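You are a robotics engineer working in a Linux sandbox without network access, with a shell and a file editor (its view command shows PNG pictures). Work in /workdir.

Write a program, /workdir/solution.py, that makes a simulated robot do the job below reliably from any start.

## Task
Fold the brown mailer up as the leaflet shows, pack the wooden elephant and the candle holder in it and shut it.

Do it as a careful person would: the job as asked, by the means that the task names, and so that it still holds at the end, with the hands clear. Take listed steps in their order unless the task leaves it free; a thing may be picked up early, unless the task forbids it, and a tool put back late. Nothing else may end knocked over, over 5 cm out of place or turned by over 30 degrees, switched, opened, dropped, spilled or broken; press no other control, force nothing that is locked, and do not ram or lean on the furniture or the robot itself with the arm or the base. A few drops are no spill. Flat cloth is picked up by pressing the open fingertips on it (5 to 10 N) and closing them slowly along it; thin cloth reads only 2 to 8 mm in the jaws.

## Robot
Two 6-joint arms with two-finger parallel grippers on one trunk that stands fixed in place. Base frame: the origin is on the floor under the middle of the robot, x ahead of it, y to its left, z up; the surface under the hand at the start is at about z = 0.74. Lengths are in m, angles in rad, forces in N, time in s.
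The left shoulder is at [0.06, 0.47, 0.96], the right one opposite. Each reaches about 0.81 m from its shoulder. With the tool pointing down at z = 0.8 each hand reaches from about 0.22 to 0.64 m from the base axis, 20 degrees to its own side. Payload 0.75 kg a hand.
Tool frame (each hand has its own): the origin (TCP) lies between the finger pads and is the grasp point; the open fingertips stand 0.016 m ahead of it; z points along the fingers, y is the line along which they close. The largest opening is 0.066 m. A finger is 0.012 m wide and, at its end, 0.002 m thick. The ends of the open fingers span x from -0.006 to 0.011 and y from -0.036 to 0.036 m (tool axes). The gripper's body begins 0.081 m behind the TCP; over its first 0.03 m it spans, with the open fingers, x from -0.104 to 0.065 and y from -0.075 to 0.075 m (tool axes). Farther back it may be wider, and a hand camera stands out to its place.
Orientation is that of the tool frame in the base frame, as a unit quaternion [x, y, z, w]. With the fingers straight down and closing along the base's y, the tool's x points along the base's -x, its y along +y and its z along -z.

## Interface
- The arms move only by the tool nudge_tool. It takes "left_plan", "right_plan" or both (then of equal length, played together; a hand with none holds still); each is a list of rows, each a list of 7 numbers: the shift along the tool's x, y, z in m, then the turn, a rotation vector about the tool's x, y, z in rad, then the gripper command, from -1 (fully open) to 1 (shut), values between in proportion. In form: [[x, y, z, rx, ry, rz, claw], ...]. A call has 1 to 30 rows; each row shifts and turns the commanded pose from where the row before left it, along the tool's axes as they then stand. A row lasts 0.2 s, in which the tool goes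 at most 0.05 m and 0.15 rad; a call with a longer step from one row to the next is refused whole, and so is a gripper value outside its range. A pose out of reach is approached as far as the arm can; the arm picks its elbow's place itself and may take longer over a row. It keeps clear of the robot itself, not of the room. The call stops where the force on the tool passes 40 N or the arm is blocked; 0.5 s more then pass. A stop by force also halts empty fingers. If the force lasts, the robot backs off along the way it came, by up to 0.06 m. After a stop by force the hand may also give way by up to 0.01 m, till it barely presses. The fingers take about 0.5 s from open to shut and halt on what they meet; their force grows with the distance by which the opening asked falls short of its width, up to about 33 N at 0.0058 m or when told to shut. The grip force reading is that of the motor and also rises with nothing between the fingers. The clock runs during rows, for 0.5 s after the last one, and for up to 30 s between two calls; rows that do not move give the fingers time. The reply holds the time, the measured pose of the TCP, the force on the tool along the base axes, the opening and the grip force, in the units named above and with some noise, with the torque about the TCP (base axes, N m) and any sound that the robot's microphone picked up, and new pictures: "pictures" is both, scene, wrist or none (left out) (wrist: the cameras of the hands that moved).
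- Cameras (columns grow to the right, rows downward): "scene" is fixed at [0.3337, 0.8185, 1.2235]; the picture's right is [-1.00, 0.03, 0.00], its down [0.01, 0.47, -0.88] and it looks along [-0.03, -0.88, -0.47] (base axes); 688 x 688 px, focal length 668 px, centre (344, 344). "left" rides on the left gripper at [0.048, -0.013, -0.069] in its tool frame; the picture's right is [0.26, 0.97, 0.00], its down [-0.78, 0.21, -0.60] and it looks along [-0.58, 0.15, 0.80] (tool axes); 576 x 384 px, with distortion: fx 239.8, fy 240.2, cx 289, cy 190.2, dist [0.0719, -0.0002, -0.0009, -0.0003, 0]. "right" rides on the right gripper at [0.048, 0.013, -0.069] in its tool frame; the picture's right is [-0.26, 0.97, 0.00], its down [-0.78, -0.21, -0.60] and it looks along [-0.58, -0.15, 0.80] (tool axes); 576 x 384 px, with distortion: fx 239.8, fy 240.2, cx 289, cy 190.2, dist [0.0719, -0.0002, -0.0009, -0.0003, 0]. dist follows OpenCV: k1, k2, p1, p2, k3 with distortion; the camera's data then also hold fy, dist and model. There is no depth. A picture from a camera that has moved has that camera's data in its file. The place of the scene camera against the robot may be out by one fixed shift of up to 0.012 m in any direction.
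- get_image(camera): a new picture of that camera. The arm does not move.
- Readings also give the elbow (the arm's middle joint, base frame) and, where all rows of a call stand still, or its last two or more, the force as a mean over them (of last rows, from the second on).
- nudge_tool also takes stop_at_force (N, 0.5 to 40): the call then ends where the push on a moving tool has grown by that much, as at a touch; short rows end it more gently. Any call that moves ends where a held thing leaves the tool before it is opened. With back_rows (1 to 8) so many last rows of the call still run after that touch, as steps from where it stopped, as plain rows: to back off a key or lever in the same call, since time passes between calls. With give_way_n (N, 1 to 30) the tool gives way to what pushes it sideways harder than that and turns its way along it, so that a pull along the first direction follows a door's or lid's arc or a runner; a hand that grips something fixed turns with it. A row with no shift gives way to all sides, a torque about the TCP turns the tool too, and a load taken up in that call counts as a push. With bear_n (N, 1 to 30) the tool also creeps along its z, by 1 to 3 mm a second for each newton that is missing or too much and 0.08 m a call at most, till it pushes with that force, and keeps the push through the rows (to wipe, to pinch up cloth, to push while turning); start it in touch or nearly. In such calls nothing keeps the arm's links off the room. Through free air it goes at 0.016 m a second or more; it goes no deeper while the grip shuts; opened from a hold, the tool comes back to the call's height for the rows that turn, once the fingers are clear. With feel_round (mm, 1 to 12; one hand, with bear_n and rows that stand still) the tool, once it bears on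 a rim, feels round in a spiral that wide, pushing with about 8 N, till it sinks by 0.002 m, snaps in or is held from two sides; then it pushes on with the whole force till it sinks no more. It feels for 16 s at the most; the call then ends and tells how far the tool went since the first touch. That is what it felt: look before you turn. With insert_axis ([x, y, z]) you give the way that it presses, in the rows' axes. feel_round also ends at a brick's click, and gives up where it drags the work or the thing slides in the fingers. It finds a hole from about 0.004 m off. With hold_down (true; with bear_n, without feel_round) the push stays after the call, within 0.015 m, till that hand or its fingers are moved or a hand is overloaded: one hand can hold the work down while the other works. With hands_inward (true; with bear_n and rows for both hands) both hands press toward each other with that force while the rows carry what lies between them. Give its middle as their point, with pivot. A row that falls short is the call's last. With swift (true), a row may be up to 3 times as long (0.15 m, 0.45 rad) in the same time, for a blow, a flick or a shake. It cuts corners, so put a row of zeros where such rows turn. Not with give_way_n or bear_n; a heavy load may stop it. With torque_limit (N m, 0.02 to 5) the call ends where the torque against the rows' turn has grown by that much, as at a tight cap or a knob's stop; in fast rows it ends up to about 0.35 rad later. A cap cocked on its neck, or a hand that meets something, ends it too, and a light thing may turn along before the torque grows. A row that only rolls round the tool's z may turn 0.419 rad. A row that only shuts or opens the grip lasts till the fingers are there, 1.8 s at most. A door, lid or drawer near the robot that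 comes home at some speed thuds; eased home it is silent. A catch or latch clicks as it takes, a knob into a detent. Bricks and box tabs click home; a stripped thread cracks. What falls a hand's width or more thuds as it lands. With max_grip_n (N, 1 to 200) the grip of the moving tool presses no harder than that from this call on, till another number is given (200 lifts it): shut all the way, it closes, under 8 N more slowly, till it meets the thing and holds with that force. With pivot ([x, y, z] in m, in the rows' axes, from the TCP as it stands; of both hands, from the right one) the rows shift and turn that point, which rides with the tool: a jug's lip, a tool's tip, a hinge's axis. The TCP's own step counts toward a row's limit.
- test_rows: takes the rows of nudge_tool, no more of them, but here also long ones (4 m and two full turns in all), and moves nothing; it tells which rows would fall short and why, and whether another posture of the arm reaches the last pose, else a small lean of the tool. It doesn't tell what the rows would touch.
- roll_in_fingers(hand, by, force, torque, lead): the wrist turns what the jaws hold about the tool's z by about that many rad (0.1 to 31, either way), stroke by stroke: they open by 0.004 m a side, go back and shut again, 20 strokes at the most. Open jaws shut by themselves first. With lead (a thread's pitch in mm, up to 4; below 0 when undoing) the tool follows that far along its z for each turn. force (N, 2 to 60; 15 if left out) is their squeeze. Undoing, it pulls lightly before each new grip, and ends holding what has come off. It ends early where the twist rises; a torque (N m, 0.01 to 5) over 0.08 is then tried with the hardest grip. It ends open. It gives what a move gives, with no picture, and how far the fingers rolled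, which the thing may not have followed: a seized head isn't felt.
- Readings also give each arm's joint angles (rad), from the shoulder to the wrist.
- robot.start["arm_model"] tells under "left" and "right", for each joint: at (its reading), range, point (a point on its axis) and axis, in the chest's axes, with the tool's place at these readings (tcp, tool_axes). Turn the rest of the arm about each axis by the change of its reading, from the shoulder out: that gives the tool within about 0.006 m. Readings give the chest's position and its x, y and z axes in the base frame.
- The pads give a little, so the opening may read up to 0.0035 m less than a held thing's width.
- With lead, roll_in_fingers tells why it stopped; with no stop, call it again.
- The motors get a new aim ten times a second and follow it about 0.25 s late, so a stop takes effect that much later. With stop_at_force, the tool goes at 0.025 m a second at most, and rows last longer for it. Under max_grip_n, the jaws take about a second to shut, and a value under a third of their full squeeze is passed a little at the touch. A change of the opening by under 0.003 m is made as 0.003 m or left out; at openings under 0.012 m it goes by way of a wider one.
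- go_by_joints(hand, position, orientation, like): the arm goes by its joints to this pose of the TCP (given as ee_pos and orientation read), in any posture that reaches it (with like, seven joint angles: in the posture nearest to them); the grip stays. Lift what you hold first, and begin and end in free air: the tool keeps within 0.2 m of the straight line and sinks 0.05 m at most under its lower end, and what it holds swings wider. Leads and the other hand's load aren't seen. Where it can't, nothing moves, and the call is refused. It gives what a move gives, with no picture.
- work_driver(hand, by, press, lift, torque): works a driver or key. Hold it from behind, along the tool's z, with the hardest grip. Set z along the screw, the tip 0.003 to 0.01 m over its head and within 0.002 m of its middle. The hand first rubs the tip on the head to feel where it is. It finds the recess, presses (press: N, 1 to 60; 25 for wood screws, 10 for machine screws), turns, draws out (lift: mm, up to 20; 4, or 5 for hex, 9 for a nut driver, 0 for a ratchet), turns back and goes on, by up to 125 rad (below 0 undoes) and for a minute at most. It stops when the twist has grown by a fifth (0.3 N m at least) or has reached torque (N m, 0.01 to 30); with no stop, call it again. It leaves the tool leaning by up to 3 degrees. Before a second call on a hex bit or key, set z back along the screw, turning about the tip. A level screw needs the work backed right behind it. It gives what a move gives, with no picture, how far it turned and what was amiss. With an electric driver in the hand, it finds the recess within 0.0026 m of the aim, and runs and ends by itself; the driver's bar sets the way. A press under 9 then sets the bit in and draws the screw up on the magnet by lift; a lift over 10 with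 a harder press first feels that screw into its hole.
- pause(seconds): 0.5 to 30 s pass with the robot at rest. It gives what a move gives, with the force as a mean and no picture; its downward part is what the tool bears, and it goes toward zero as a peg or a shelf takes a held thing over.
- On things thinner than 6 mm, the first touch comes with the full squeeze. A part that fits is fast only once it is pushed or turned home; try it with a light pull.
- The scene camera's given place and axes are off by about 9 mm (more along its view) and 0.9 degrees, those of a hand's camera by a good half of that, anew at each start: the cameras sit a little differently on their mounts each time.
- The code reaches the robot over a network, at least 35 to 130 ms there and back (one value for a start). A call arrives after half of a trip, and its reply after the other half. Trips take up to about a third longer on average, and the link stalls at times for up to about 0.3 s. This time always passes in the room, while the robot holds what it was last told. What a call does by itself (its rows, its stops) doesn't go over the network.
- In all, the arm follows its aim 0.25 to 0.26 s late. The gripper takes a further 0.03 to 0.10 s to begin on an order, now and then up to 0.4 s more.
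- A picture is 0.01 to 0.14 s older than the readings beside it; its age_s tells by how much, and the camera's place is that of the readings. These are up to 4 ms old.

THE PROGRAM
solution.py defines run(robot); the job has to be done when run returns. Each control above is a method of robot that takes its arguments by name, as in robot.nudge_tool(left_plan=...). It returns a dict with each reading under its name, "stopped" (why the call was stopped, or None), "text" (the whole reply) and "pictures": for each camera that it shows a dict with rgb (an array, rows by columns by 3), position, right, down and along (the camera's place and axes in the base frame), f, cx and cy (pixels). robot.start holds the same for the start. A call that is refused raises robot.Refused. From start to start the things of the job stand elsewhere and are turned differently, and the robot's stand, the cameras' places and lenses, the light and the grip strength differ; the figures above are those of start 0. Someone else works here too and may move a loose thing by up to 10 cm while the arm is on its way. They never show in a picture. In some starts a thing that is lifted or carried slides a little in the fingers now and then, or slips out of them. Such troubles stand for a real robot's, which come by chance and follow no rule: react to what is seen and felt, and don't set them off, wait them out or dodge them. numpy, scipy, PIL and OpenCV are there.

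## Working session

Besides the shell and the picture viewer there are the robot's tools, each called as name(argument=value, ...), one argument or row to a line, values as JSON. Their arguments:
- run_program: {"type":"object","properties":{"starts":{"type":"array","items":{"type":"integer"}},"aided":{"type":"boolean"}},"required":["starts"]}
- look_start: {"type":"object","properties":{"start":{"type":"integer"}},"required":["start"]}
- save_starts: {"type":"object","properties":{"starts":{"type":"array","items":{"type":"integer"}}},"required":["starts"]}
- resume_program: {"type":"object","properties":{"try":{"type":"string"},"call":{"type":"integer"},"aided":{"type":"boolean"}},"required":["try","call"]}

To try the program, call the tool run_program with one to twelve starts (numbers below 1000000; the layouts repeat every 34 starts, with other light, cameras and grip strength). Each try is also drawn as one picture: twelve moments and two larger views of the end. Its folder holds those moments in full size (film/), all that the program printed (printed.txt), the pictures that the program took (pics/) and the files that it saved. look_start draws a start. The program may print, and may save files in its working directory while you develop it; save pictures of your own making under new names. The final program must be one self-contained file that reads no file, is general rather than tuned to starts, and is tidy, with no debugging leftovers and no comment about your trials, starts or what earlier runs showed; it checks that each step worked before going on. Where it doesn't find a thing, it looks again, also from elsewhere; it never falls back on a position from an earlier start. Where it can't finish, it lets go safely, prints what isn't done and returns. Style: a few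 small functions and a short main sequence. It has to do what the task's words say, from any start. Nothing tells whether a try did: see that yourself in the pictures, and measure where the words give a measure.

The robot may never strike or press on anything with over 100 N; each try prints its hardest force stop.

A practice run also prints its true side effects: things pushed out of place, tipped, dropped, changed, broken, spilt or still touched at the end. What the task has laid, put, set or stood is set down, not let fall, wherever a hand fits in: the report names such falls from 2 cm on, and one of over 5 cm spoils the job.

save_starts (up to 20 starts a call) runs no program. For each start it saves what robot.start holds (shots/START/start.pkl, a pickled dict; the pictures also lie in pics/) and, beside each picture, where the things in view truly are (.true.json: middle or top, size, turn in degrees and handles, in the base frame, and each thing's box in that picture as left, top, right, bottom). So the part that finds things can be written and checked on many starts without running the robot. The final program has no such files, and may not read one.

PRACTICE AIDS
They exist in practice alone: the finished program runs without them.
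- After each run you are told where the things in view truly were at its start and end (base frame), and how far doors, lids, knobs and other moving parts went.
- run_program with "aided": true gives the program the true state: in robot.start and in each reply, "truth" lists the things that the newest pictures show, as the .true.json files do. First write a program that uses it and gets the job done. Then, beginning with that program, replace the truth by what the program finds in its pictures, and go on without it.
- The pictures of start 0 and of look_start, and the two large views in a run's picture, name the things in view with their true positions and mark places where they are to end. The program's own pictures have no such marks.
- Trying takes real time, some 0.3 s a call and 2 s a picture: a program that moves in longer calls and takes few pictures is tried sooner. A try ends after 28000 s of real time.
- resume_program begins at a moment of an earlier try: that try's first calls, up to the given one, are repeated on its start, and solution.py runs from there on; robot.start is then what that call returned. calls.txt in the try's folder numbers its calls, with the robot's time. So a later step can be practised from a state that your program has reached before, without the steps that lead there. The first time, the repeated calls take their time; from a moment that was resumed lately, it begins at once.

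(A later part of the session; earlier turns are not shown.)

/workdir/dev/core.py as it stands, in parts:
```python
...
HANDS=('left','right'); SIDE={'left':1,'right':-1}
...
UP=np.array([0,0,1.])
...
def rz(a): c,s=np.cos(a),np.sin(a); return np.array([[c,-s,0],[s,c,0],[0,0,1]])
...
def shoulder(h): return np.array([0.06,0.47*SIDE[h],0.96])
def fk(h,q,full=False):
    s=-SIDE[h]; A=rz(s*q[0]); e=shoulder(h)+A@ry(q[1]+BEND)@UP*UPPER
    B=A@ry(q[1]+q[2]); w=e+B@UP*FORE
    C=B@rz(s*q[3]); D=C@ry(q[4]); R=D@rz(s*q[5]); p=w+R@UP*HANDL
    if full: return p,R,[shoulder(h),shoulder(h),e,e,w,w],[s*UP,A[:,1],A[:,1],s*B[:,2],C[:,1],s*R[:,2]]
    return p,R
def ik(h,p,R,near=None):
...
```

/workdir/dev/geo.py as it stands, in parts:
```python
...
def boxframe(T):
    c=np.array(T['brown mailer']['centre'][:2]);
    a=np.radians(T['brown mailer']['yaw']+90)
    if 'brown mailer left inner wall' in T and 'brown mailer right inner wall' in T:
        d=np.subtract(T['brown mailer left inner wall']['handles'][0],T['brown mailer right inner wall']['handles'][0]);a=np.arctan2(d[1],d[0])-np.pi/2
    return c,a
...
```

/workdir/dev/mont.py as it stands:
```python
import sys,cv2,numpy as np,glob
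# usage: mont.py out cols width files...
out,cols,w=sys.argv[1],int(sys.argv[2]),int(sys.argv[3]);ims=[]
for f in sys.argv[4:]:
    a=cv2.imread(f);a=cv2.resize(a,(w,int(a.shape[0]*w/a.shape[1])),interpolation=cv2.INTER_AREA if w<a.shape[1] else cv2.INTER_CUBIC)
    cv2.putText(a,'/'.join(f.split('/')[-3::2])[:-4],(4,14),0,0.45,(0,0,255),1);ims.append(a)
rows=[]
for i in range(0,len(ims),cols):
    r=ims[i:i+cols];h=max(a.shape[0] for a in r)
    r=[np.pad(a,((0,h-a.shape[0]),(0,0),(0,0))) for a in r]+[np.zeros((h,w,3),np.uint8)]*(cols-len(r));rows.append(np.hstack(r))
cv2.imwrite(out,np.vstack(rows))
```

```bash
cd /workdir; ls runs; grep -v '^   ' runs/*start39/printed.txt | cut -c1-200; P=$(ls -d runs/*start39)/pics; python3 dev/mont.py pics/a.png 4 480 $(ls $P/*_left.png | tail -n 12)
```

```text
002_start1
004_start5
005_start22
005_start39
005_start5
[ 0.0002 -0.0001 -0.0001]
[ 0. -0. -0.]
#1  t=2.0 | l e[ 1.  -2.2 -0.8] r[-0.  0.  0.] F[ 6. -3.  3.] w66.0 | r e[ 4.4  1.6 -1. ] r[ 0. -0. -0.] F[6. 4. 2.] w66.0 
#2  t=4.8 | l e[1.2 1.2 0.6] r[-0. -1. -0.] F[-11.  14.  -4.] w66.0 
#3  t=6.2 | l e[ 1.4 -2.3  7.6] r[-1. -1.  0.] F[ 3. -3.  4.] w66.0 
#4  t=8.8 | l e[ 0.5  0.5 -4. ] r[1. 0. 0.] F[-8. 14. -4.] w66.0 
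#5  t=10.2 | l e[ 1.5 -2.3  6.2] r[-1. -1.  0.] F[ 2. -5.  4.] w66.0 
#6  t=12.0 | l e[ 0.7  0.6 -8.7] r[ 1.  1. -0.] F[ 6. -9. -2.] w66.0 
#7  t=13.2 | l e[ -1.1   2.7 -13. ] r[ 1.  1. -0.] F[-1.  1. -5.] w66.0 
#8  t=15.2 | l e[ 0.8 -1.  -4.5] r[ 0.  0. -0.] F[ 6. -8. -3.] w66.0 
#9  t=17.8 | l e[-0.6  2.6  0.7] r[ 0. -0.  0.] F[-4.  7. -1.] w66.0 
#10  t=21.8 | l e[-3.6  1.2  2.9] r[-0. -0. -0.] F[-8.  7. -1.] w66.0 
#11  t=25.2 | l e[-0.9  0.4  2.8] r[-0.  0.  0.] F[-10.  12.  -1.] w66.0 
#12  t=27.8 | l e[-0.5  2.6  2.6] r[ 0. -0. -0.] F[-7. 14. -0.] w66.0 
#13  t=29.2 | l e[ 2.5 -3.9  7.1] r[-1. -1. -0.] F[ 1. -5.  4.] w66.0 
#14  t=32.0 | l e[ -0.4  -0.1 -17.1] r[ 2.  1. -0.] F[-1.  0. -6.] w66.0 
#15  t=34.4 | l e[ 1.3 -3.1  0.1] r[-0.  0. -0.] F[ 7. -4.  4.] w66.0 
#16  t=36.8 | r e[ 0.9 -4.2 -1.4] r[-0. -1.  0.] F[-7. -9. -2.] w66.0 
#17  t=38.2 | r e[ 1.9 -0.2  5.5] r[ 0. -1. -0.] F[1. 1. 3.] w66.0 
#18  t=40.8 | r e[ -0.6  -2.4 -15.3] r[-2.  1. -0.] F[ 0.  1. -5.] w66.0 
#19  t=42.2 | r e[2.8 2.6 6.8] r[ 0. -1.  0.] F[1. 2. 2.] w66.0 
#20  t=44.1 | r e[ 1.  -0.8 -7.1] r[-1.  0.  0.] F[ 5.  7. -2.] w66.0 
#21  t=45.3 | r e[ -0.7  -4.4 -12.1] r[-2.  1.  0.] F[-1.  0. -6.] w66.0 
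#22  t=47.3 | r e[ 1.   1.6 -1.2] r[-0. -0.  0.] F[4. 5. 0.] w66.0 
#23  t=49.9 | r e[-0.8 -2.6 -4.4] r[-1.  0. -0.] F[-2. -1. -3.] w66.0 
#24  t=53.9 | r e[-1.4  0.   2.8] r[ 0. -0.  0.] F[-8. -5. -1.] w66.0 
#25  t=57.3 | r e[-0.5 -1.3  2.9] r[-0. -0. -0.] F[-8. -8. -1.] w66.0 
#26  t=59.9 | r e[ 2.4 -0.5  2. ] r[-0. -0. -0.] F[2. 0. 2.] w66.0 
#27  t=61.3 | r e[2.7 0.1 7.5] r[ 0. -1. -0.] F[1. 2. 3.] w66.0 
#28  t=64.1 | r e[ -0.5  -1.  -13.7] r[-1.  1.  0.] F[-2. -0. -5.] w66.0 
#29  t=66.1 | r e[ 2.   1.8 -0.8] r[-0.  0.  0.] F[7. 4. 3.] w66.0 
```

View /workdir/pics/a.png

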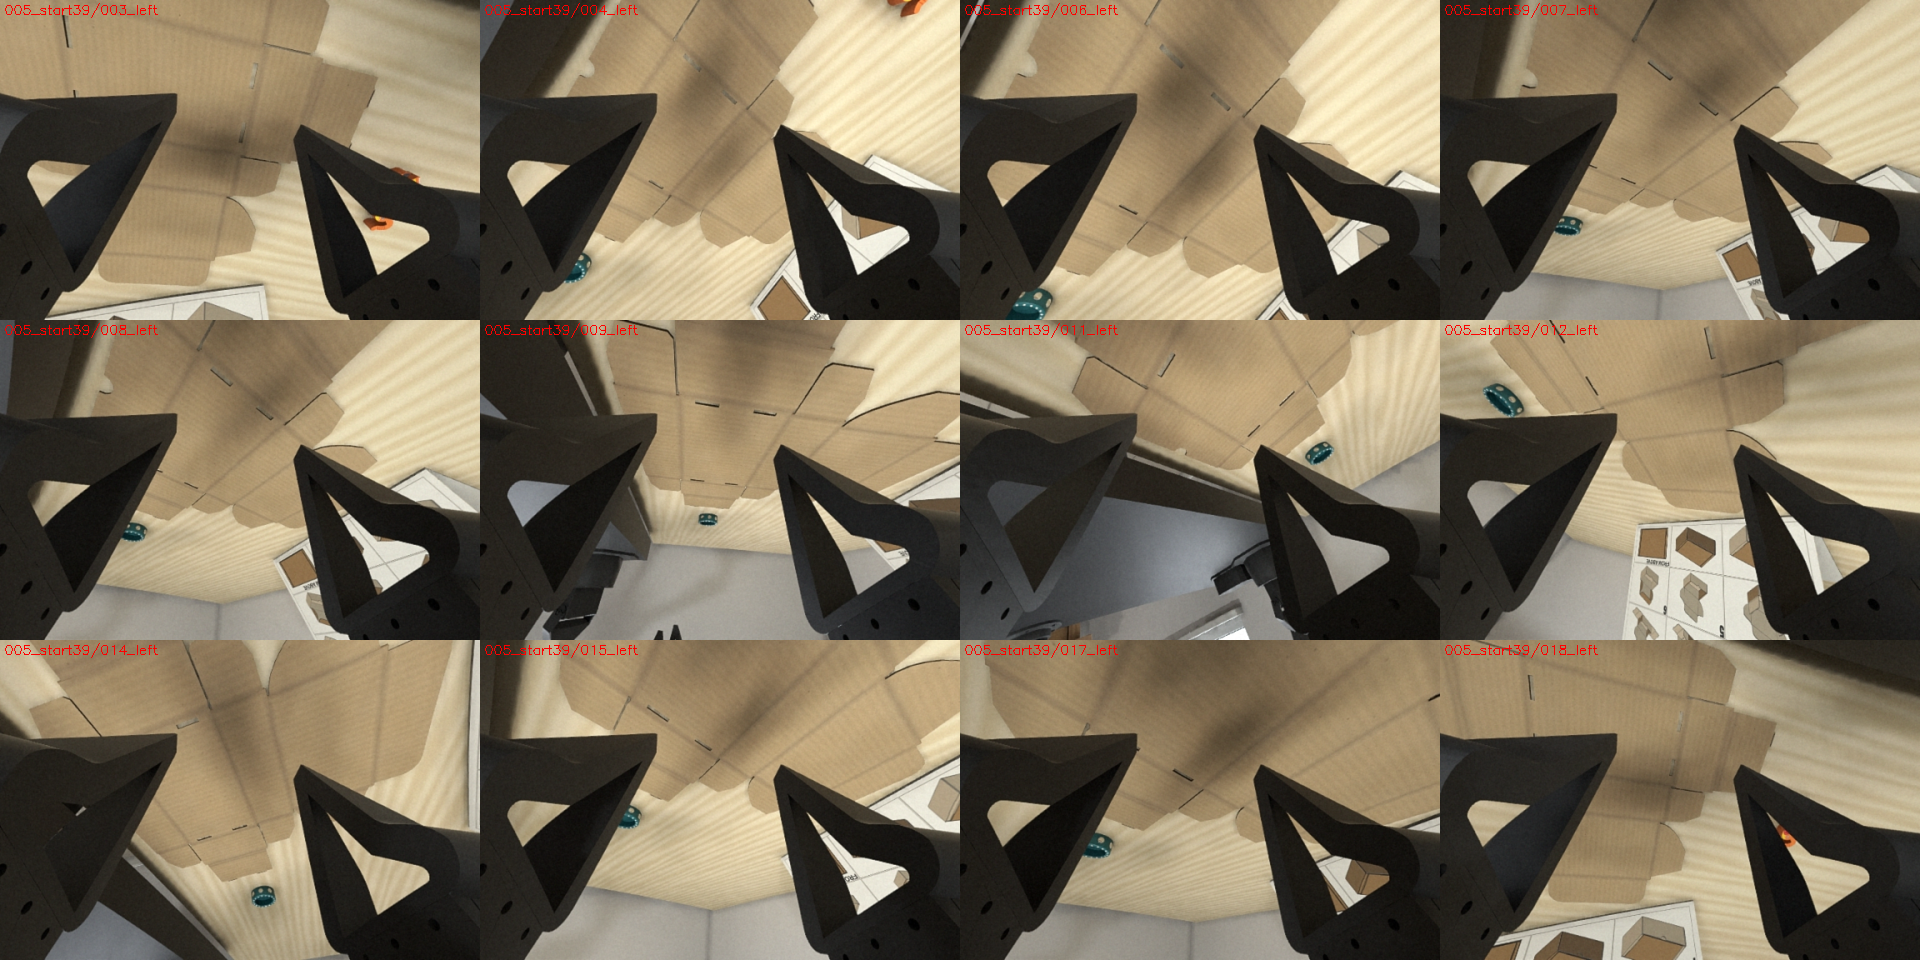

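```bash
cd /workdir; cat > dev/vis0.py <<'E'
import sys;sys.path.insert(0,'/workdir/dev')
from core import *
import json,glob
from scipy.ndimage import map_coordinates
from scipy.optimize import least_squares
HALF=np.array([(-120,11),(-120,90),(-118.5,92),(-116,120),(-101,144),(-62,144),(-60,146),(-60,154.3),(-57,161),(-53,220.5),(53,220.5),(57,161),(60,154.3),(60,146),(62,144),(101,144),(116,120),(118.5,92),(122,86),(128,101),(140,115),(155,127),(170,133),(210,133),(228,82),(234.6,82),(236,77),(266,77),(281,71),(288,62),(290,52),(290,0)])/1000
def samples(half=HALF,gap=0.005):
    P=[];N=[];I=[]
    for s in(1,-1):
        h=half*[1,s]
        for i,(a,b) in enumerate(zip(h[:-1],h[1:])):
            L=np.linalg.norm(b-a)
            if L<0.012: continue
            d=(b-a)/L
            for t in np.arange(0.003,L-0.002,gap): P.append(a+d*t);N.append(np.array([-d[1],d[0]])*s);I.append(i)
    return np.c_[P,np.zeros(len(P))],np.c_[N,np.zeros(len(P))],np.array(I)
def project(cam,C,Rc,X):
    x=(X-C)@Rc; z=np.maximum(x[:,2],1e-3); a,b=x[:,0]/z,x[:,1]/z
    if 'dist' in cam:
        k1,k2,p1,p2,k3=cam['dist']; r=np.minimum(a*a+b*b,9); g=1+k1*r+k2*r*r+k3*r**3
        a,b=a*g+2*p1*a*b+p2*(r+2*a*a),b*g+p1*(r+2*b*b)+2*p2*a*b
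    return np.c_[cam['cx']-.5+cam['f']*a,cam['cy']-.5+cam.get('fy',cam['f'])*b]
def campose(cam): return np.array(cam['position']),Rot.from_matrix(np.column_stack([cam['right'],cam['down'],cam['along']])).as_matrix()
def fit(cam,c,yaw,draw=None,start=None):
    rgb=cam['rgb'].astype('f'); L=np.log(rgb[...,2]+rgb[...,1]*.3+10); dark=cv2.morphologyEx((rgb.max(2)<0.42*np.percentile(rgb.max(2),70)).astype('u1'),cv2.MORPH_OPEN,np.ones((7,7)))
    bad=cv2.dilate(dark,np.ones((9,9)))
    P,N,I=samples(); P=P@rz(yaw).T+[c[0],c[1],0.743]; N=N@rz(yaw).T
    C0,R0=campose(cam); P[:,2]-=0.003*(((C0-P)*N).sum(1)>0)
    pose=lambda x:(C0+x[:3],Rot.from_rotvec(x[3:]).as_matrix()@R0)
    # coarse: shift search
    G=cv2.GaussianBlur(L,(0,0),3);gx=cv2.Sobel(G,-1,1,0)/8*(1-bad);gy=cv2.Sobel(G,-1,0,1)/8*(1-bad)
    def score(x):
        C,R=pose(x);a=project(cam,C,R,P);n=project(cam,C,R,P+N*.001)-a;n/=np.linalg.norm(n,axis=1)[:,None]+1e-9
        v=map_coordinates(gx,a.T[::-1],order=0)*n[:,0]+map_coordinates(gy,a.T[::-1],order=0)*n[:,1];return np.clip(v,-.03,.03).sum()
    rng=np.random.default_rng(0);x=np.zeros(6) if start is None else start;best=score(x)
    for sc in[1]*1200+[.4]*400+[.15]*200:
        y=x*(sc<1)+rng.normal(size=6)*sc*[.005,.005,.005,.035,.035,.025];v=score(y)
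        if v>best:x,best=y,v
    for W,sig in((10,1.5),(6,1.2),(4,1),(3,.8),(2.5,.8)):
        G=cv2.GaussianBlur(L,(0,0),sig)
        C,R=pose(x);a=project(cam,C,R,P);t=project(cam,C,R,P+np.cross(UP,N)*.001)-a;n=np.c_[t[:,1],-t[:,0]];n/=np.linalg.norm(n,axis=1)[:,None]+1e-9
        n*=np.sign(((project(cam,C,R,P+N*.001)-a)*n).sum(1))[:,None]
        ts=np.arange(-W-1,W+1.01,.25);S=a[:,None]+ts[None,:,None]*n[:,None];co=[S[...,1],S[...,0]]
        v=map_coordinates(G,co,order=1,mode='nearest');d=v[:,8:]-v[:,:-8];k=d.argmax(1)
        ok=(map_coordinates(bad,co,order=0,cval=1).max(1)==0)&(d.max(1)>.06)&(k>0)&(k<d.shape[1]-1)&(((P-C)@R)[:,2]>.03)
        e=a+ts[k+4][:,None]*n
        f=lambda x:np.r_[((project(cam,*pose(x),P[ok])-e[ok])*n[ok]).sum(1),x[:3]/.03,x[3:]/.2]
        r=least_squares(f,x,loss='cauchy',f_scale=max(.4,W/6),x_scale=[.001]*3+[.005]*3);x=r.x
    if draw is not None:
        im=cv2.resize(cam['rgb'][...,::-1],None,fx=2,fy=2)
        for p,o in zip(project(cam,*pose(x),P),ok): cv2.circle(im,tuple(np.clip(p*2+.5,-9,3000).round().astype(int)),1,(0,255,0) if o else (0,0,255),-1)
        draw.append(im)
    # residual in mm along N
    C,R=pose(x);a=project(cam,C,R,P);sc=((project(cam,C,R,P+N*.001)-a)*n).sum(1)
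    return pose(x),ok.sum(),np.median(np.abs(r.fun[:-6])),(I[ok],(((e-a)*n).sum(1)/sc)[ok],sc[ok])
def loadrun(d):
    log=pickle.load(open(d+'/log.pkl','rb'));F={}
    for f in glob.glob(d+'/pics/*.json'):
        if f.endswith('true.json'):continue
        j=json.load(open(f));F.setdefault(f.split('_')[-1][:-5],[]).append((f,j))
    for k in F:F[k].sort()
    used={k:1 for k in F}
    for r in log:
        for k,c in r['pictures'].items():
            c['file']=F[k][used[k]][0][:-5]+'.png';used[k]+=1;c['rgb']=cv2.imread(c['file'])[...,::-1].copy()
    return log
if __name__=='__main__':
    from geo import boxframe
    out={};res=[]
    for d in sys.argv[1:]:
        log=loadrun(d);T={t['name']:t for r in log for t in r['truth']};c,yaw=boxframe(T);dr=[]
        for r in log:
            for h in HANDS:
                if h not in r['pictures']:continue
                cam=r['pictures'][h];(C,R),n,m,rs=fit(cam,c,yaw,dr);C0,R0=campose(cam);dR=R@R0.T
                p=np.array(r[h+'_ee_pos']);pt=C+dR@(p-C0);Rt=Rot.from_quat(r[h+'_orientation']).as_matrix()
                if d==sys.argv[1]:print(r['n'],h[0],n,'%.2f'%m,'dp',((pt-p)*1000).round(1),'dr',np.degrees(Rot.from_matrix(dR).as_rotvec()).round(1),'tool',(Rt.T@(pt-p)*1000).round(1),np.degrees(Rt.T@Rot.from_matrix(dR).as_rotvec()).round(1))
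                out.setdefault((d,h),[]).append(dict(n=r['n'],q=np.delete(r[h+'_joint angles'],2),p=p,R=Rt,C0=C0,R0=R0,C=C,Rc=R,cnt=n,med=m,cmd=r['cmd'][h],F=r[h+'_wrist_force'],M=r[h+'_ft_torque']))
                if m<.35:res.append(np.c_[rs])
    pickle.dump(out,open('/workdir/dev/cal.pkl','wb'))
    res=np.vstack(res);res=res[res[:,2]>.5]
    print([(int(i),round(float(np.median(res[res[:,0]==i,1])),1)) for i in np.unique(res[:,0])])
    cv2.imwrite('pics/a.png',cv2.resize(np.vstack([np.hstack(dr[0:2]),np.hstack(dr[13:15])]),None,fx=.7,fy=.7,interpolation=cv2.INTER_AREA))
E
time python3 dev/vis0.py runs/005_start5 runs/005_start39 runs/005_start22
```

```text
2 l 128 0.30 dp [ 1.5 -6.9 -9. ] dr [-0.1 -3.7  0.7] tool [-4.4 -6.9  7.9] [ 0.3 -3.7 -0.7]
3 l 116 0.36 dp [ 1.4 -5.3 -8.9] dr [-0.1 -3.8  0.2] tool [-4.3 -5.2  7.9] [ 0.2 -3.8 -0.1]
4 l 131 0.26 dp [  2.5 -12.5  -7.4] dr [-1.  -3.9 -0.1] tool [-13.5  -4.2   3.9] [-2.7 -2.8 -0.7]
5 l 120 0.26 dp [  3.1 -12.8  -6.9] dr [-1.  -3.7 -0.5] tool [-13.9  -3.8   3.6] [-2.7 -2.7 -0.2]
6 l 127 0.25 dp [  1.5 -15.4  -0.2] dr [-1.3 -3.1 -1.2] tool [-13.8  -6.4   2.4] [-1.8 -2.7  1.5]
7 l 138 0.25 dp [  2.5 -15.4  -0.1] dr [-1.2 -3.2 -1. ] tool [-14.4  -5.6   2.2] [-2.  -2.7  1.3]
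8 l 144 0.24 dp [ -0.2 -11.6  -0.1] dr [-0.3 -3.7 -0.5] tool [-10.5  -0.1   4.9] [-3.2 -0.3  2. ]
9 l 108 0.27 dp [ -5.  -13.9   0.6] dr [-0.7 -3.2 -0.5] tool [-10.9   8.5   5.3] [-1.9  2.   1.8]
10 l 117 0.27 dp [ 2.9 -9.4  0. ] dr [ 0.8 -3.4  0.1] tool [-6.8 -5.9  4. ] [-2.2 -2.3  1.4]
11 l 135 0.25 dp [ -2.2 -13.9  -2.5] dr [-0.9 -3.8 -0.5] tool [-13.1   5.    2.6] [-3.7  1.1  0.5]
12 l 109 0.28 dp [  0.8 -12.8  -1.3] dr [-1.7 -3.5 -0.7] tool [-11.1  -5.6   3.2] [-2.1 -3.2  1.1]
13 l 76 0.27 dp [ -0.8 -14.1  -0.9] dr [-1.5 -3.5 -0.6] tool [-11.5  -7.7   3.1] [-2.1 -3.   1. ]
14 l 126 0.28 dp [ 1.1 -6.5 -9.4] dr [-0.  -3.8  0.6] tool [-4.4 -6.8  8.2] [ 0.3 -3.8 -0.7]
16 r 137 0.26 dp [0.9 5.5 4.6] dr [ 0.9 -1.  -2.9] tool [ 0.6  5.5 -4.6] [-1.8 -1.   2.5]
17 r 114 0.30 dp [0.8 4.6 4.1] dr [ 1.1 -1.2 -2.9] tool [ 0.6  4.6 -4.2] [-2.  -1.2  2.4]
18 r 141 0.23 dp [-3.5 10.3  4.6] dr [ 1.  -1.4 -2.6] tool [-5.5  8.2 -6.5] [-0.1 -1.6  2.7]
19 r 118 0.27 dp [-3.3  9.   4.5] dr [ 1.2 -1.2 -2.8] tool [-4.8  7.3 -5.9] [-0.2 -1.7  2.8]
20 r 122 0.26 dp [-3.9  8.9  8.6] dr [ 1.6 -0.7 -3.2] tool [-7.   7.8 -7.6] [ 0.3 -1.7  3.2]
21 r 128 0.26 dp [-4.1 10.1  9. ] dr [ 1.4 -0.6 -3.2] tool [-8.   8.5 -8. ] [ 0.2 -1.5  3.2]
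22 r 166 0.26 dp [-0.7  0.5  8.6] dr [ 0.7 -0.5 -3.5] tool [-4.   0.7 -7.6] [ 1.9 -0.7  3. ]
23 r 118 0.23 dp [-3.   0.1  8. ] dr [ 1.  -0.1 -3.4] tool [-4.3 -1.4 -7.3] [1.7 0.8 3. ]
24 r 117 0.31 dp [ 1.2  2.7 10.6] dr [ 0.6 -0.3 -3.7] tool [-4.6  5.4 -8.5] [ 0.5 -1.9  3.2]
25 r 157 0.27 dp [-6.3  5.6  6.9] dr [ 1.8 -1.2 -2.8] tool [-8.   2.7 -6.9] [ 1.9 -1.   2.8]
26 r 125 0.28 dp [-3.   3.9  6.8] dr [ 2.5 -0.1 -2.4] tool [-3.   4.5 -6.5] [-0.7 -2.2  2.6]
27 r 83 0.24 dp [-4.3  5.2  7.1] dr [ 2.1 -0.4 -3. ] tool [-3.6  6.3 -6.6] [-0.2 -2.   3.1]
28 r 135 0.27 dp [-0.   7.5  4. ] dr [ 0.2 -1.3 -2.9] tool [ 1.5  7.4 -3.9] [-1.2 -1.2  2.7]
[(0, -0.0), (2, -0.2), (3, 0.2), (4, 0.0), (8, -0.1), (9, -0.1), (10, -0.2), (14, 0.1), (15, 0.3), (16, -0.4), (18, -0.3), (19, -0.6), (20, -1.7), (21, -1.2), (22, 0.3), (23, -0.0), (26, 0.0), (27, 1.4), (30, -0.0)]
real	0m27.356s
user	0m27.353s
sys	0m0.216s
```

View /workdir/pics/a.png

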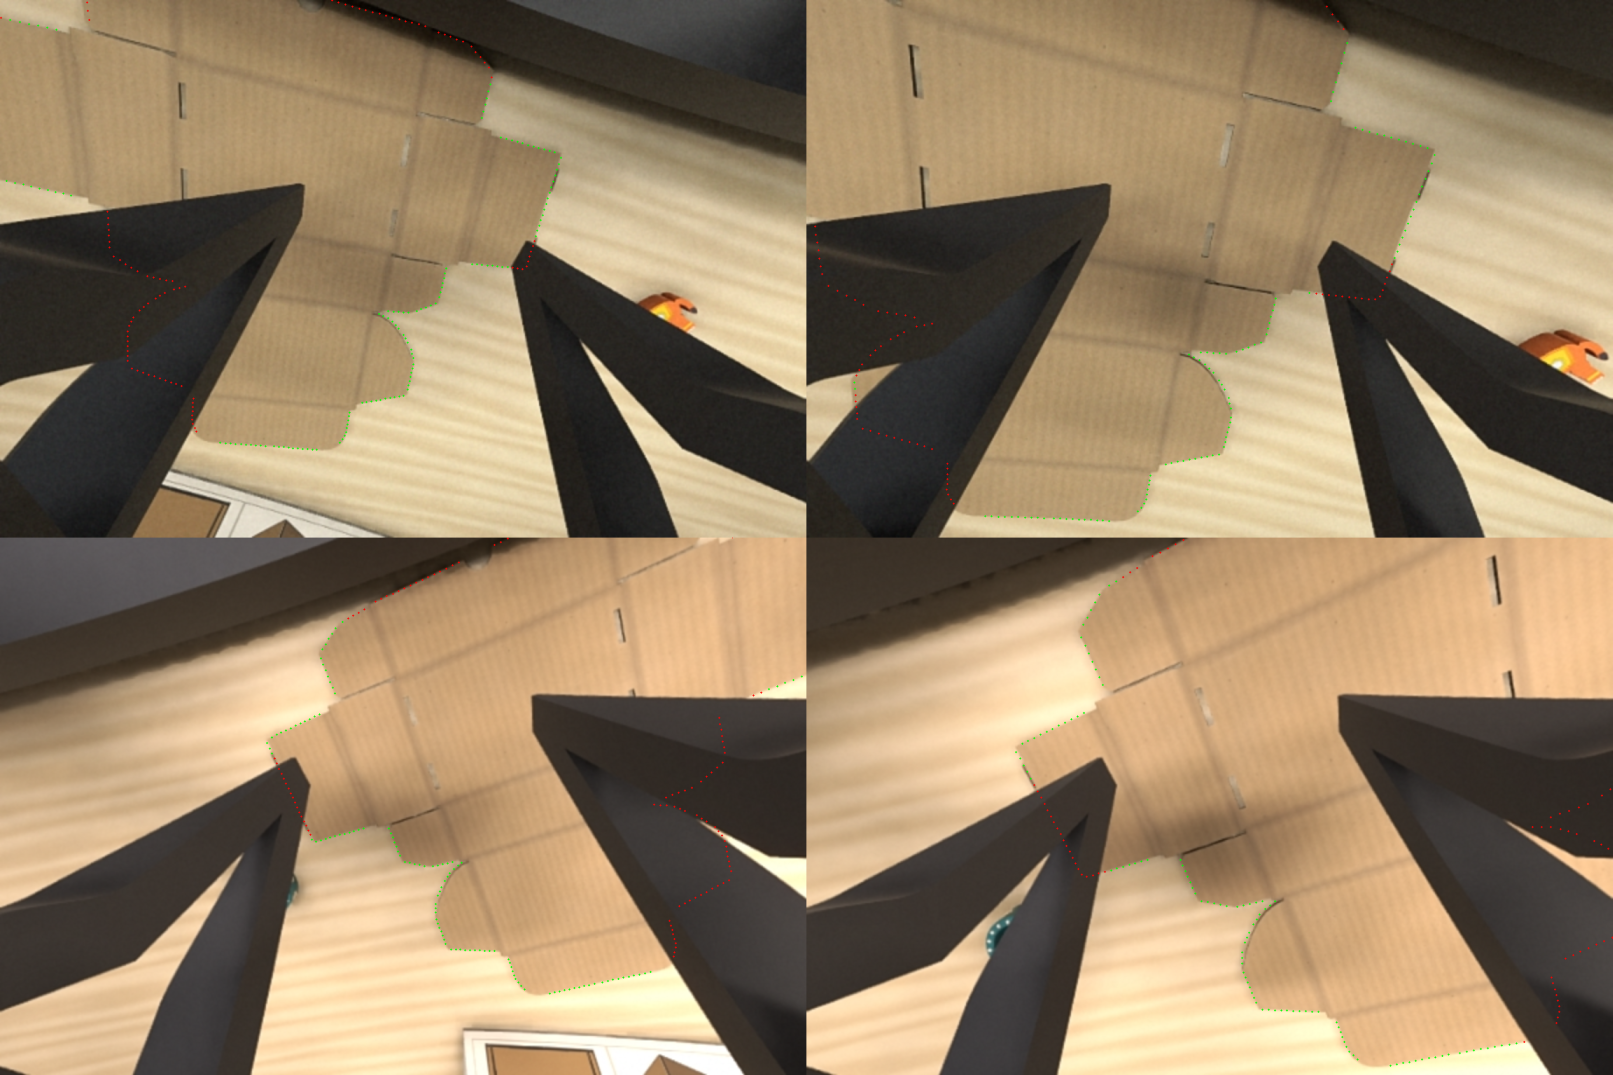

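```bash
cd /workdir; cat > dev/errfit.py <<'E'
import sys;sys.path.insert(0,'/workdir/dev')
from core import *
from scipy.optimize import least_squares
D=pickle.load(open('dev/cal.pkl','rb'))
def grav(h,q):
    p,R,pts,ax=fk(h,q,True);e,w=pts[2],pts[4]
    M=[(0.8,pts[0]*.3+e*.7,1),(0.55,(e+w)/2,2),(0.4,w+R[:,2]*.04,4),(0.6,w+R@[-.015,0,.095],5)]
    return np.array([sum(ax[j]@np.cross(c-pts[j],[0,0,-9.81*m]) for m,c,k in M if k>=j) for j in range(6)])
def jac(h,q):
    p,R,pts,ax=fk(h,q,True);return np.array([np.r_[np.cross(a,p-c),a] for a,c in zip(ax,pts)]).T
for mode in ('off','off+sag','off+sag+base','off+sag+lash'):
  print(mode)
  for (d,h),S in D.items():
    S=[s for s in S if s['med']<.45 and s['cnt']>70]
    for s in S:
        s['qq']=ik(h,s['p'],s['R'],s['q']);s['g']=grav(h,s['qq']);s['J']=jac(h,s['qq']);s['qc']=ik(h,*s['cmd'],s['q'])
    def f(x,show=False):
        o=[]
        for s in S:
            dq=x[:6].copy()
            if 'sag' in mode:dq+=x[12:18]*s['g']
            if 'lash' in mode:dq+=x[18:24]*np.tanh(s['g']/.05)
            t=s['J']@dq
            if 'base' in mode:t=t+np.r_[x[18:21]+np.cross(x[21:24],s['p']-shoulder(h)),x[21:24]]
            dR=s['Rc']@s['R0'].T;dr=Rot.from_matrix(dR).as_rotvec();dp=s['C']+dR@(s['p']-s['C0'])-s['p']
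            o.append(np.r_[(t[:3]+s['R']@x[6:9]-dp)*1000,(t[3:]+s['R']@x[9:12]-dr)*200])
        if show:return np.array(o)
        return np.r_[np.ravel(o),x[:6]/.05,x[6:9]/.006,x[9:12]/.01,x[12:18]/.02,x[18:]/.01]
    x=least_squares(f,np.zeros(24),loss='soft_l1').x;o=f(x,True)
    print(' ',d[-7:],h[0],len(S),'rms mm %.2f deg %.2f'%(np.sqrt((o[:,:3]**2).mean()),np.degrees(np.sqrt((o[:,3:]**2).mean())/200)),np.degrees(x[:6]).round(1),(x[6:9]*1000).round(1),np.degrees(x[9:12]).round(1),np.degrees(x[12:18]).round(2) if 'sag' in mode else '',(x[18:]*1000).round(1) if mode.count('+')>1 else '')
print(np.array([s['g'] for s in S]).round(2).T)
E
python3 dev/errfit.py
```

```text
off
  _start5 l 13 rms mm 1.15 deg 0.19 [ 1.7 -0.6  0.7 -2.4 -3.   1.7] [-5.4  2.1  4.7] [-0.2 -0.  -0.1]  
  _start5 r 13 rms mm 1.47 deg 0.24 [ 0.5 -0.9  1.1  0.6 -2.   3. ] [-2.3  1.5 -4.8] [ 0.2 -0.   0.1]  
  start39 l 13 rms mm 3.83 deg 0.71 [ 1.8 -1.2  1.1 -2.5 -2.9  1.3] [-2.9  0.1 -9.2] [-0.5 -0.1 -0. ]  
  start39 r 13 rms mm 1.46 deg 0.26 [ 0.5 -1.1  1.3  0.7 -2.1  3. ] [-2.  -4.2 -6.4] [-0.3  0.1  0.1]  
  start22 l 13 rms mm 0.89 deg 0.19 [-0.2 -0.   0.   1.1 -0.3  1.1] [ 3.6 -3.8 -1.3] [ 0.5 -0.1 -0. ]  
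  start22 r 13 rms mm 0.93 deg 0.19 [-1.2 -0.7  0.4  3.6  0.6  0.5] [-2.  -3.4 -0.7] [ 0.  -0.2  0. ]  
off+sag
  _start5 l 13 rms mm 0.92 deg 0.19 [ 1.6 -1.5  0.2 -2.4 -2.9  1.6] [-5.3  1.6  5.7] [-0.2 -0.  -0.1] [0.   0.09 0.17 0.25 0.52 0.06] 
  _start5 r 13 rms mm 1.22 deg 0.26 [ 0.5 -1.8  0.7  0.5 -1.9  3.1] [-2.2  1.8 -4.5] [ 0.1 -0.   0.1] [-0.    0.12  0.12  0.61 -0.13  0.05] 
  start39 l 13 rms mm 3.84 deg 0.72 [ 1.8 -1.8 -1.8 -2.4 -2.9  1.2] [-3.  -0.1 -8.2] [-0.5 -0.1 -0. ] [0.   0.06 0.82 0.42 0.65 0.06] 
  start39 r 13 rms mm 1.17 deg 0.30 [ 0.5 -2.1  0.8  0.6 -2.   3.1] [-1.8 -3.9 -6.1] [-0.3  0.1  0.1] [-0.    0.14  0.12  0.87 -0.08  0.08] 
  start22 l 13 rms mm 0.90 deg 0.18 [-0.2 -0.1  0.3  1.1 -0.3  1.1] [ 3.7 -3.8 -1.2] [ 0.5 -0.1 -0. ] [ 0.    0.02 -0.08  0.1  -0.14  0.14] 
  start22 r 13 rms mm 0.84 deg 0.20 [-1.2 -0.5 -0.7  3.5  0.6  0.5] [-2.1 -3.3 -1. ] [-0.  -0.2  0. ] [-0.   -0.03  0.32  0.21 -0.5   0.02] 
off+sag+base
  _start5 l 13 rms mm 0.68 deg 0.14 [ 0.5  0.4 -0.6 -2.4 -2.6  0.6] [-4.9  2.3  2.3] [-0.3 -0.2 -0. ] [-0.    0.01 -0.04 -0.06  0.28  0.11] [-10.9  -2.    1.7   2.8   1.   -0.4]
  _start5 r 13 rms mm 1.02 deg 0.21 [-0.3  0.6 -0.6  0.8 -1.6  2.2] [-2.5  1.5 -5.5] [ 0.1 -0.1  0.1] [ 0.   -0.01 -0.    0.    0.    0.11] [-8.8 -1.5  2.8 -4.  -4.4 -0.2]
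  start39 l 13 rms mm 3.63 deg 0.74 [ 0.6 -0.4 -1.2 -2.3 -2.4  0.1] [ -2.6   0.6 -12.4] [-0.5 -0.3 -0. ] [-0.    0.02  0.28 -0.18  0.48  0.12] [-10.7  -3.   -0.5   3.9  -3.8  -0.4]
  start39 r 13 rms mm 0.92 deg 0.20 [-0.6  1.5 -1.3  0.7 -1.5  2. ] [-1.8 -4.7 -9.4] [-0.4  0.   0.1] [ 0.   -0.05 -0.02  0.02  0.    0.14] [-13.8  -1.9   1.3  -0.9  -4.   -0.4]
  start22 l 13 rms mm 0.85 deg 0.18 [-0.3 -0.   0.3  1.3 -0.1  1. ] [ 3.5 -3.7 -2.2] [ 0.5 -0.2 -0. ] [-0.    0.02 -0.12  0.01 -0.26  0.14] [-0.2  0.3 -1.6  1.8 -5.6  0.2]
  start22 r 13 rms mm 0.79 deg 0.17 [-1.2  0.5 -1.3  3.4  0.9  0.6] [-1.9 -3.5 -3.8] [-0.  -0.1  0. ] [ 0.   -0.05  0.15 -0.2  -0.52  0.04] [-2.9 -3.  -2.8  1.6  1.  -0.8]
off+sag+lash
  _start5 l 13 rms mm 0.92 deg 0.19 [ 1.6 -1.5  0.2 -2.4 -2.9  1.6] [-5.2  1.7  5.9] [-0.3 -0.  -0.1] [ 0.    0.09  0.16  0.16 -0.12  0.02] [ 0.  -0.9  0.1  0.7  2.5  1.8]
  _start5 r 13 rms mm 1.22 deg 0.26 [ 0.5 -1.7  0.7  0.6 -1.9  3.1] [-2.2  1.8 -4.4] [ 0.1 -0.   0.1] [-0.    0.12  0.1   0.27 -0.14  0.02] [ 0.  -1.   0.5  1.7  0.1  1.6]
  start39 l 13 rms mm 3.85 deg 0.72 [ 1.8 -1.8 -1.7 -2.3 -2.8  1.2] [-2.9  0.1 -8. ] [-0.6 -0.1 -0. ] [-0.    0.06  0.82  0.02  0.12  0.03] [ 0.  -1.1 -1.   2.8  2.5  2.2]
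  start39 r 13 rms mm 1.16 deg 0.30 [ 0.5 -2.   0.8  0.7 -2.   3.1] [-1.7 -4.  -6. ] [-0.3  0.1  0.1] [ 0.    0.14  0.1   0.34 -0.16  0.03] [-0.  -1.2  0.6  2.8  0.5  2.5]
  start22 l 13 rms mm 0.90 deg 0.18 [-0.2 -0.1  0.3  1.1 -0.3  1.1] [ 3.7 -3.8 -1.2] [ 0.5 -0.1 -0. ] [-0.    0.02 -0.09  0.05 -0.06  0.04] [-0.  -0.1  0.2  0.  -0.3  3.5]
  start22 r 13 rms mm 0.83 deg 0.20 [-1.2 -0.4 -0.7  3.5  0.5  0.6] [-2.2 -3.2 -1.1] [-0.  -0.2  0. ] [ 0.   -0.03  0.33 -0.04 -0.    0.01] [-0.  -0.3 -0.5  0.9 -2.   0.6]
[[ 0.    0.    0.    0.    0.    0.    0.    0.    0.    0.    0.    0.    0.  ]
 [ 8.09  8.23  8.47  8.55  6.44  6.28  5.31  5.6   6.58  8.13  8.5   8.67  8.23]
 [ 3.65  3.5   3.63  3.52  3.25  3.46  3.    3.29  3.54  3.65  3.84  3.65  3.61]
 [-0.13 -0.12  0.    0.    0.01  0.01 -0.17 -0.21 -0.16 -0.08  0.02  0.02 -0.13]
 [-0.09 -0.09 -0.11 -0.09  0.2   0.19  0.16  0.16  0.24  0.04  0.21  0.22 -0.11]
 [ 0.    0.   -0.   -0.   -0.   -0.    0.   -0.03  0.03 -0.   -0.   -0.   -0.  ]]
```

```bash
cd /workdir; cat >> dev/core.py <<'E'
def jac(h,q):
    p,R,pts,ax=fk(h,q,True);return np.array([np.r_[np.cross(a,p-c),a] for a,c in zip(ax,pts)]).T
def grav(h,q):
    p,R,pts,ax=fk(h,q,True);e,w=pts[2],pts[4]
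    M=[(0.8,pts[0]*.3+e*.7,1),(0.55,(e+w)/2,2),(0.4,w+R[:,2]*.04,4),(0.6,w+R@[-.015,0,.095],5)]
    return np.array([sum(ax[j]@np.cross(c-pts[j],[0,0,-9.81*m]) for m,c,k in M if k>=j) for j in range(6)])
E
python3 - <<'E'
import sys;sys.path.insert(0,'/workdir/dev')
from core import *
for d,h in (('runs/005_start39','left'),('runs/005_start22','right')):
    log=pickle.load(open(d+'/log.pkl','rb'));prev=None
    for r in log:
        q=np.delete(r[h+'_joint angles'],2);qc=ik(h,*r['cmd'][h],q)
        if prev is not None and np.abs(qc-prev).max()>1e-3:
            tau=jac(h,q).T@np.r_[r[h+'_wrist_force'],r[h+'_ft_torque']]
            print(r['n'],'err',((q-qc)*1000).round(0),'mv',((qc-prev)*1000).round(0),'tau',tau.round(2),'g',grav(h,q)[1:3].round(1))
        prev=qc
E
```

```text
2 err [-0. -7.  9. -7. -7. -5.] mv [  463.  1052. -1251.   283.   405.  1014.] tau [ 1.04  1.97  4.42 -0.32  3.17  0.01] g [8.6 3.7]
3 err [  2.  -9. -11.  -3.   4.   5.] mv [   0.   47.  184.   -6. -222.  -64.] tau [-0.53 -1.95 -1.76  0.16 -0.44  0.03] g [8.7 3.6]
4 err [-1. 12. -4. -0.  5.  3.] mv [ 110.   28. -272. -280.  289. -900.] tau [-0.38  2.1   3.79 -0.08  2.59  0.05] g [8.9 3.6]
5 err [  0.  -7. -11.  -0.   5.   4.] mv [   0.   46.  183.    0. -229.    1.] tau [ 0.21 -2.22 -2.06  0.14 -0.59 -0.02] g [8.9 3.6]
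6 err [-2. 25. -8. -2.  5. -2.] mv [  11. -453.  795.    2. -778.   11.] tau [-0.34  0.07 -3.2  -0.04 -1.97  0.03] g [6.8 3.3]
7 err [ 0. 28.  3. -2. -1.  0.] mv [  0. -64. -51.   0. 115.  -0.] tau [0.2  1.95 1.5  0.13 0.14 0.03] g [6.7 3.5]
8 err [ 1. 16. -8. -4.  1.  1.] mv [ -179.   -84.   353.   530.  -372. -1112.] tau [-0.33  0.14 -3.1   0.27 -1.54 -0.04] g [5.7 3.1]
9 err [-1. -7. 10. -5.  1.  4.] mv [  68.   23. -161. -114.   99. -856.] tau [ 0.17  0.93  3.   -0.35  1.32 -0.03] g [6.  3.4]
10 err [  4. -15.  15.   0.  -4.  -7.] mv [-150.  146. -232.   14.  130. 1972.] tau [ 1.1   0.93  3.59 -0.23  1.92 -0.04] g [7.  3.6]
11 err [ 0. -7.  3.  2.  2.  4.] mv [   99.   301.  -588.  -429.   558. -1212.] tau [-0.14  1.34  4.23  0.02  2.98  0.03] g [8.6 3.7]
12 err [ 0. -9.  7. -2.  6. -7.] mv [ 225.   28.  -41.  -12. -161. 1276.] tau [-0.11  1.51  4.35  0.08  3.31  0.02] g [8.9 3.9]
13 err [  0.  -2. -20.  -3.   8.  -6.] mv [   0.   82.   90.   -1. -172.    2.] tau [ 0.54 -2.9  -2.68  0.23 -0.97  0.04] g [9.1 3.7]
14 err [ 3. 38. -7. -4.  5. -3.] mv [-185. -101. -260.  296.  743.  883.] tau [ 0.27  2.6   1.31 -0.29 -0.36 -0.02] g [8.7 3.6]
15 err [ 0. 10. -7. 10.  1. -5.] mv [ -463. -1052.  1251.  -283.  -405. -1014.] tau [ 0.13 -0.5  -3.01  0.2  -1.38  0.03] g [2.8 3.8]
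16 err [ -1. -13.   8.  -7.  -4.   0.] mv [  481.   946. -1063.   283.   323.  1008.] tau [ 0.63  1.32  3.62 -0.36  2.38 -0.03] g [8.1 3.6]
17 err [ -1. -10.  -7.  -6.   5.   8.] mv [   0.   65.  159.   -0. -215.  -62.] tau [ 0.16 -1.31 -0.59  0.14  0.31  0.01] g [8.2 3.5]
18 err [-0. 10. -5. -3.  4.  5.] mv [ 115.    6. -234. -279.  275. -873.] tau [-0.16 -0.12 -0.82 -0.   -0.56  0.05] g [8.5 3.6]
19 err [ -0.  -7. -19.  -3.  11.   6.] mv [   0.   67.  152.   -0. -218.   -1.] tau [-0.05 -1.44 -0.98  0.03  0.05  0.03] g [8.6 3.5]
20 err [ 1. 24. -7. -6.  8.  6.] mv [  19. -422.  721.  -11. -736.   25.] tau [-0.2   0.32 -2.82 -0.14 -1.75 -0.03] g [6.4 3.2]
21 err [ 1. 26.  2. -5.  1.  7.] mv [  0. -68. -51.   1. 119.  -1.] tau [ 0.42  2.08  1.07  0.14 -0.23 -0.01] g [6.3 3.5]
22 err [  6.  18. -10.  -8.   4.   8.] mv [ -185.   -81.   349.   554.  -376. -1148.] tau [-0.24  0.56 -2.33  0.15 -1.2  -0.05] g [5.3 3. ]
23 err [-1. -0.  6. -5. -5.  7.] mv [  70.   20. -159. -127.   98. -843.] tau [-0.11  1.26  2.12 -0.17  0.65  0.08] g [5.6 3.3]
24 err [  4. -14.   5.  -4.   0.   2.] mv [-162.  141. -215.   22.  124. 1951.] tau [ 0.22 -0.08  2.59 -0.25  1.51  0.02] g [6.6 3.5]
25 err [ -2. -11.   1.   2.   2.   5.] mv [  101.   280.  -539.  -442.   532. -1187.] tau [-0.4   0.57  3.05 -0.04  2.09  0.04] g [8.1 3.7]
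26 err [ 1. -6. -4. -4.  9. -5.] mv [ 234.   35.  -51.  -17. -157. 1288.] tau [ 0.29 -0.07  1.55  0.04  1.44 -0.02] g [8.5 3.8]
27 err [ -1.  -9. -13.  -4.   9.  -4.] mv [   0.   91.   81.   -2. -172.    4.] tau [-0.13 -1.46 -1.1  -0.07 -0.17 -0.02] g [8.7 3.6]
28 err [ 1. 29.  3. -4. -4. -2.] mv [-193. -134. -213.  302.  726.  848.] tau [-0.09  1.9   0.12 -0.2  -1.15 -0.04] g [8.2 3.6]
29 err [ 9. 10. -7. 12.  3.  8.] mv [ -481.  -946.  1063.  -283.  -323. -1008.] tau [-0.11 -0.19 -2.18  0.11 -1.03  0.06] g [2.8 3.8]
```

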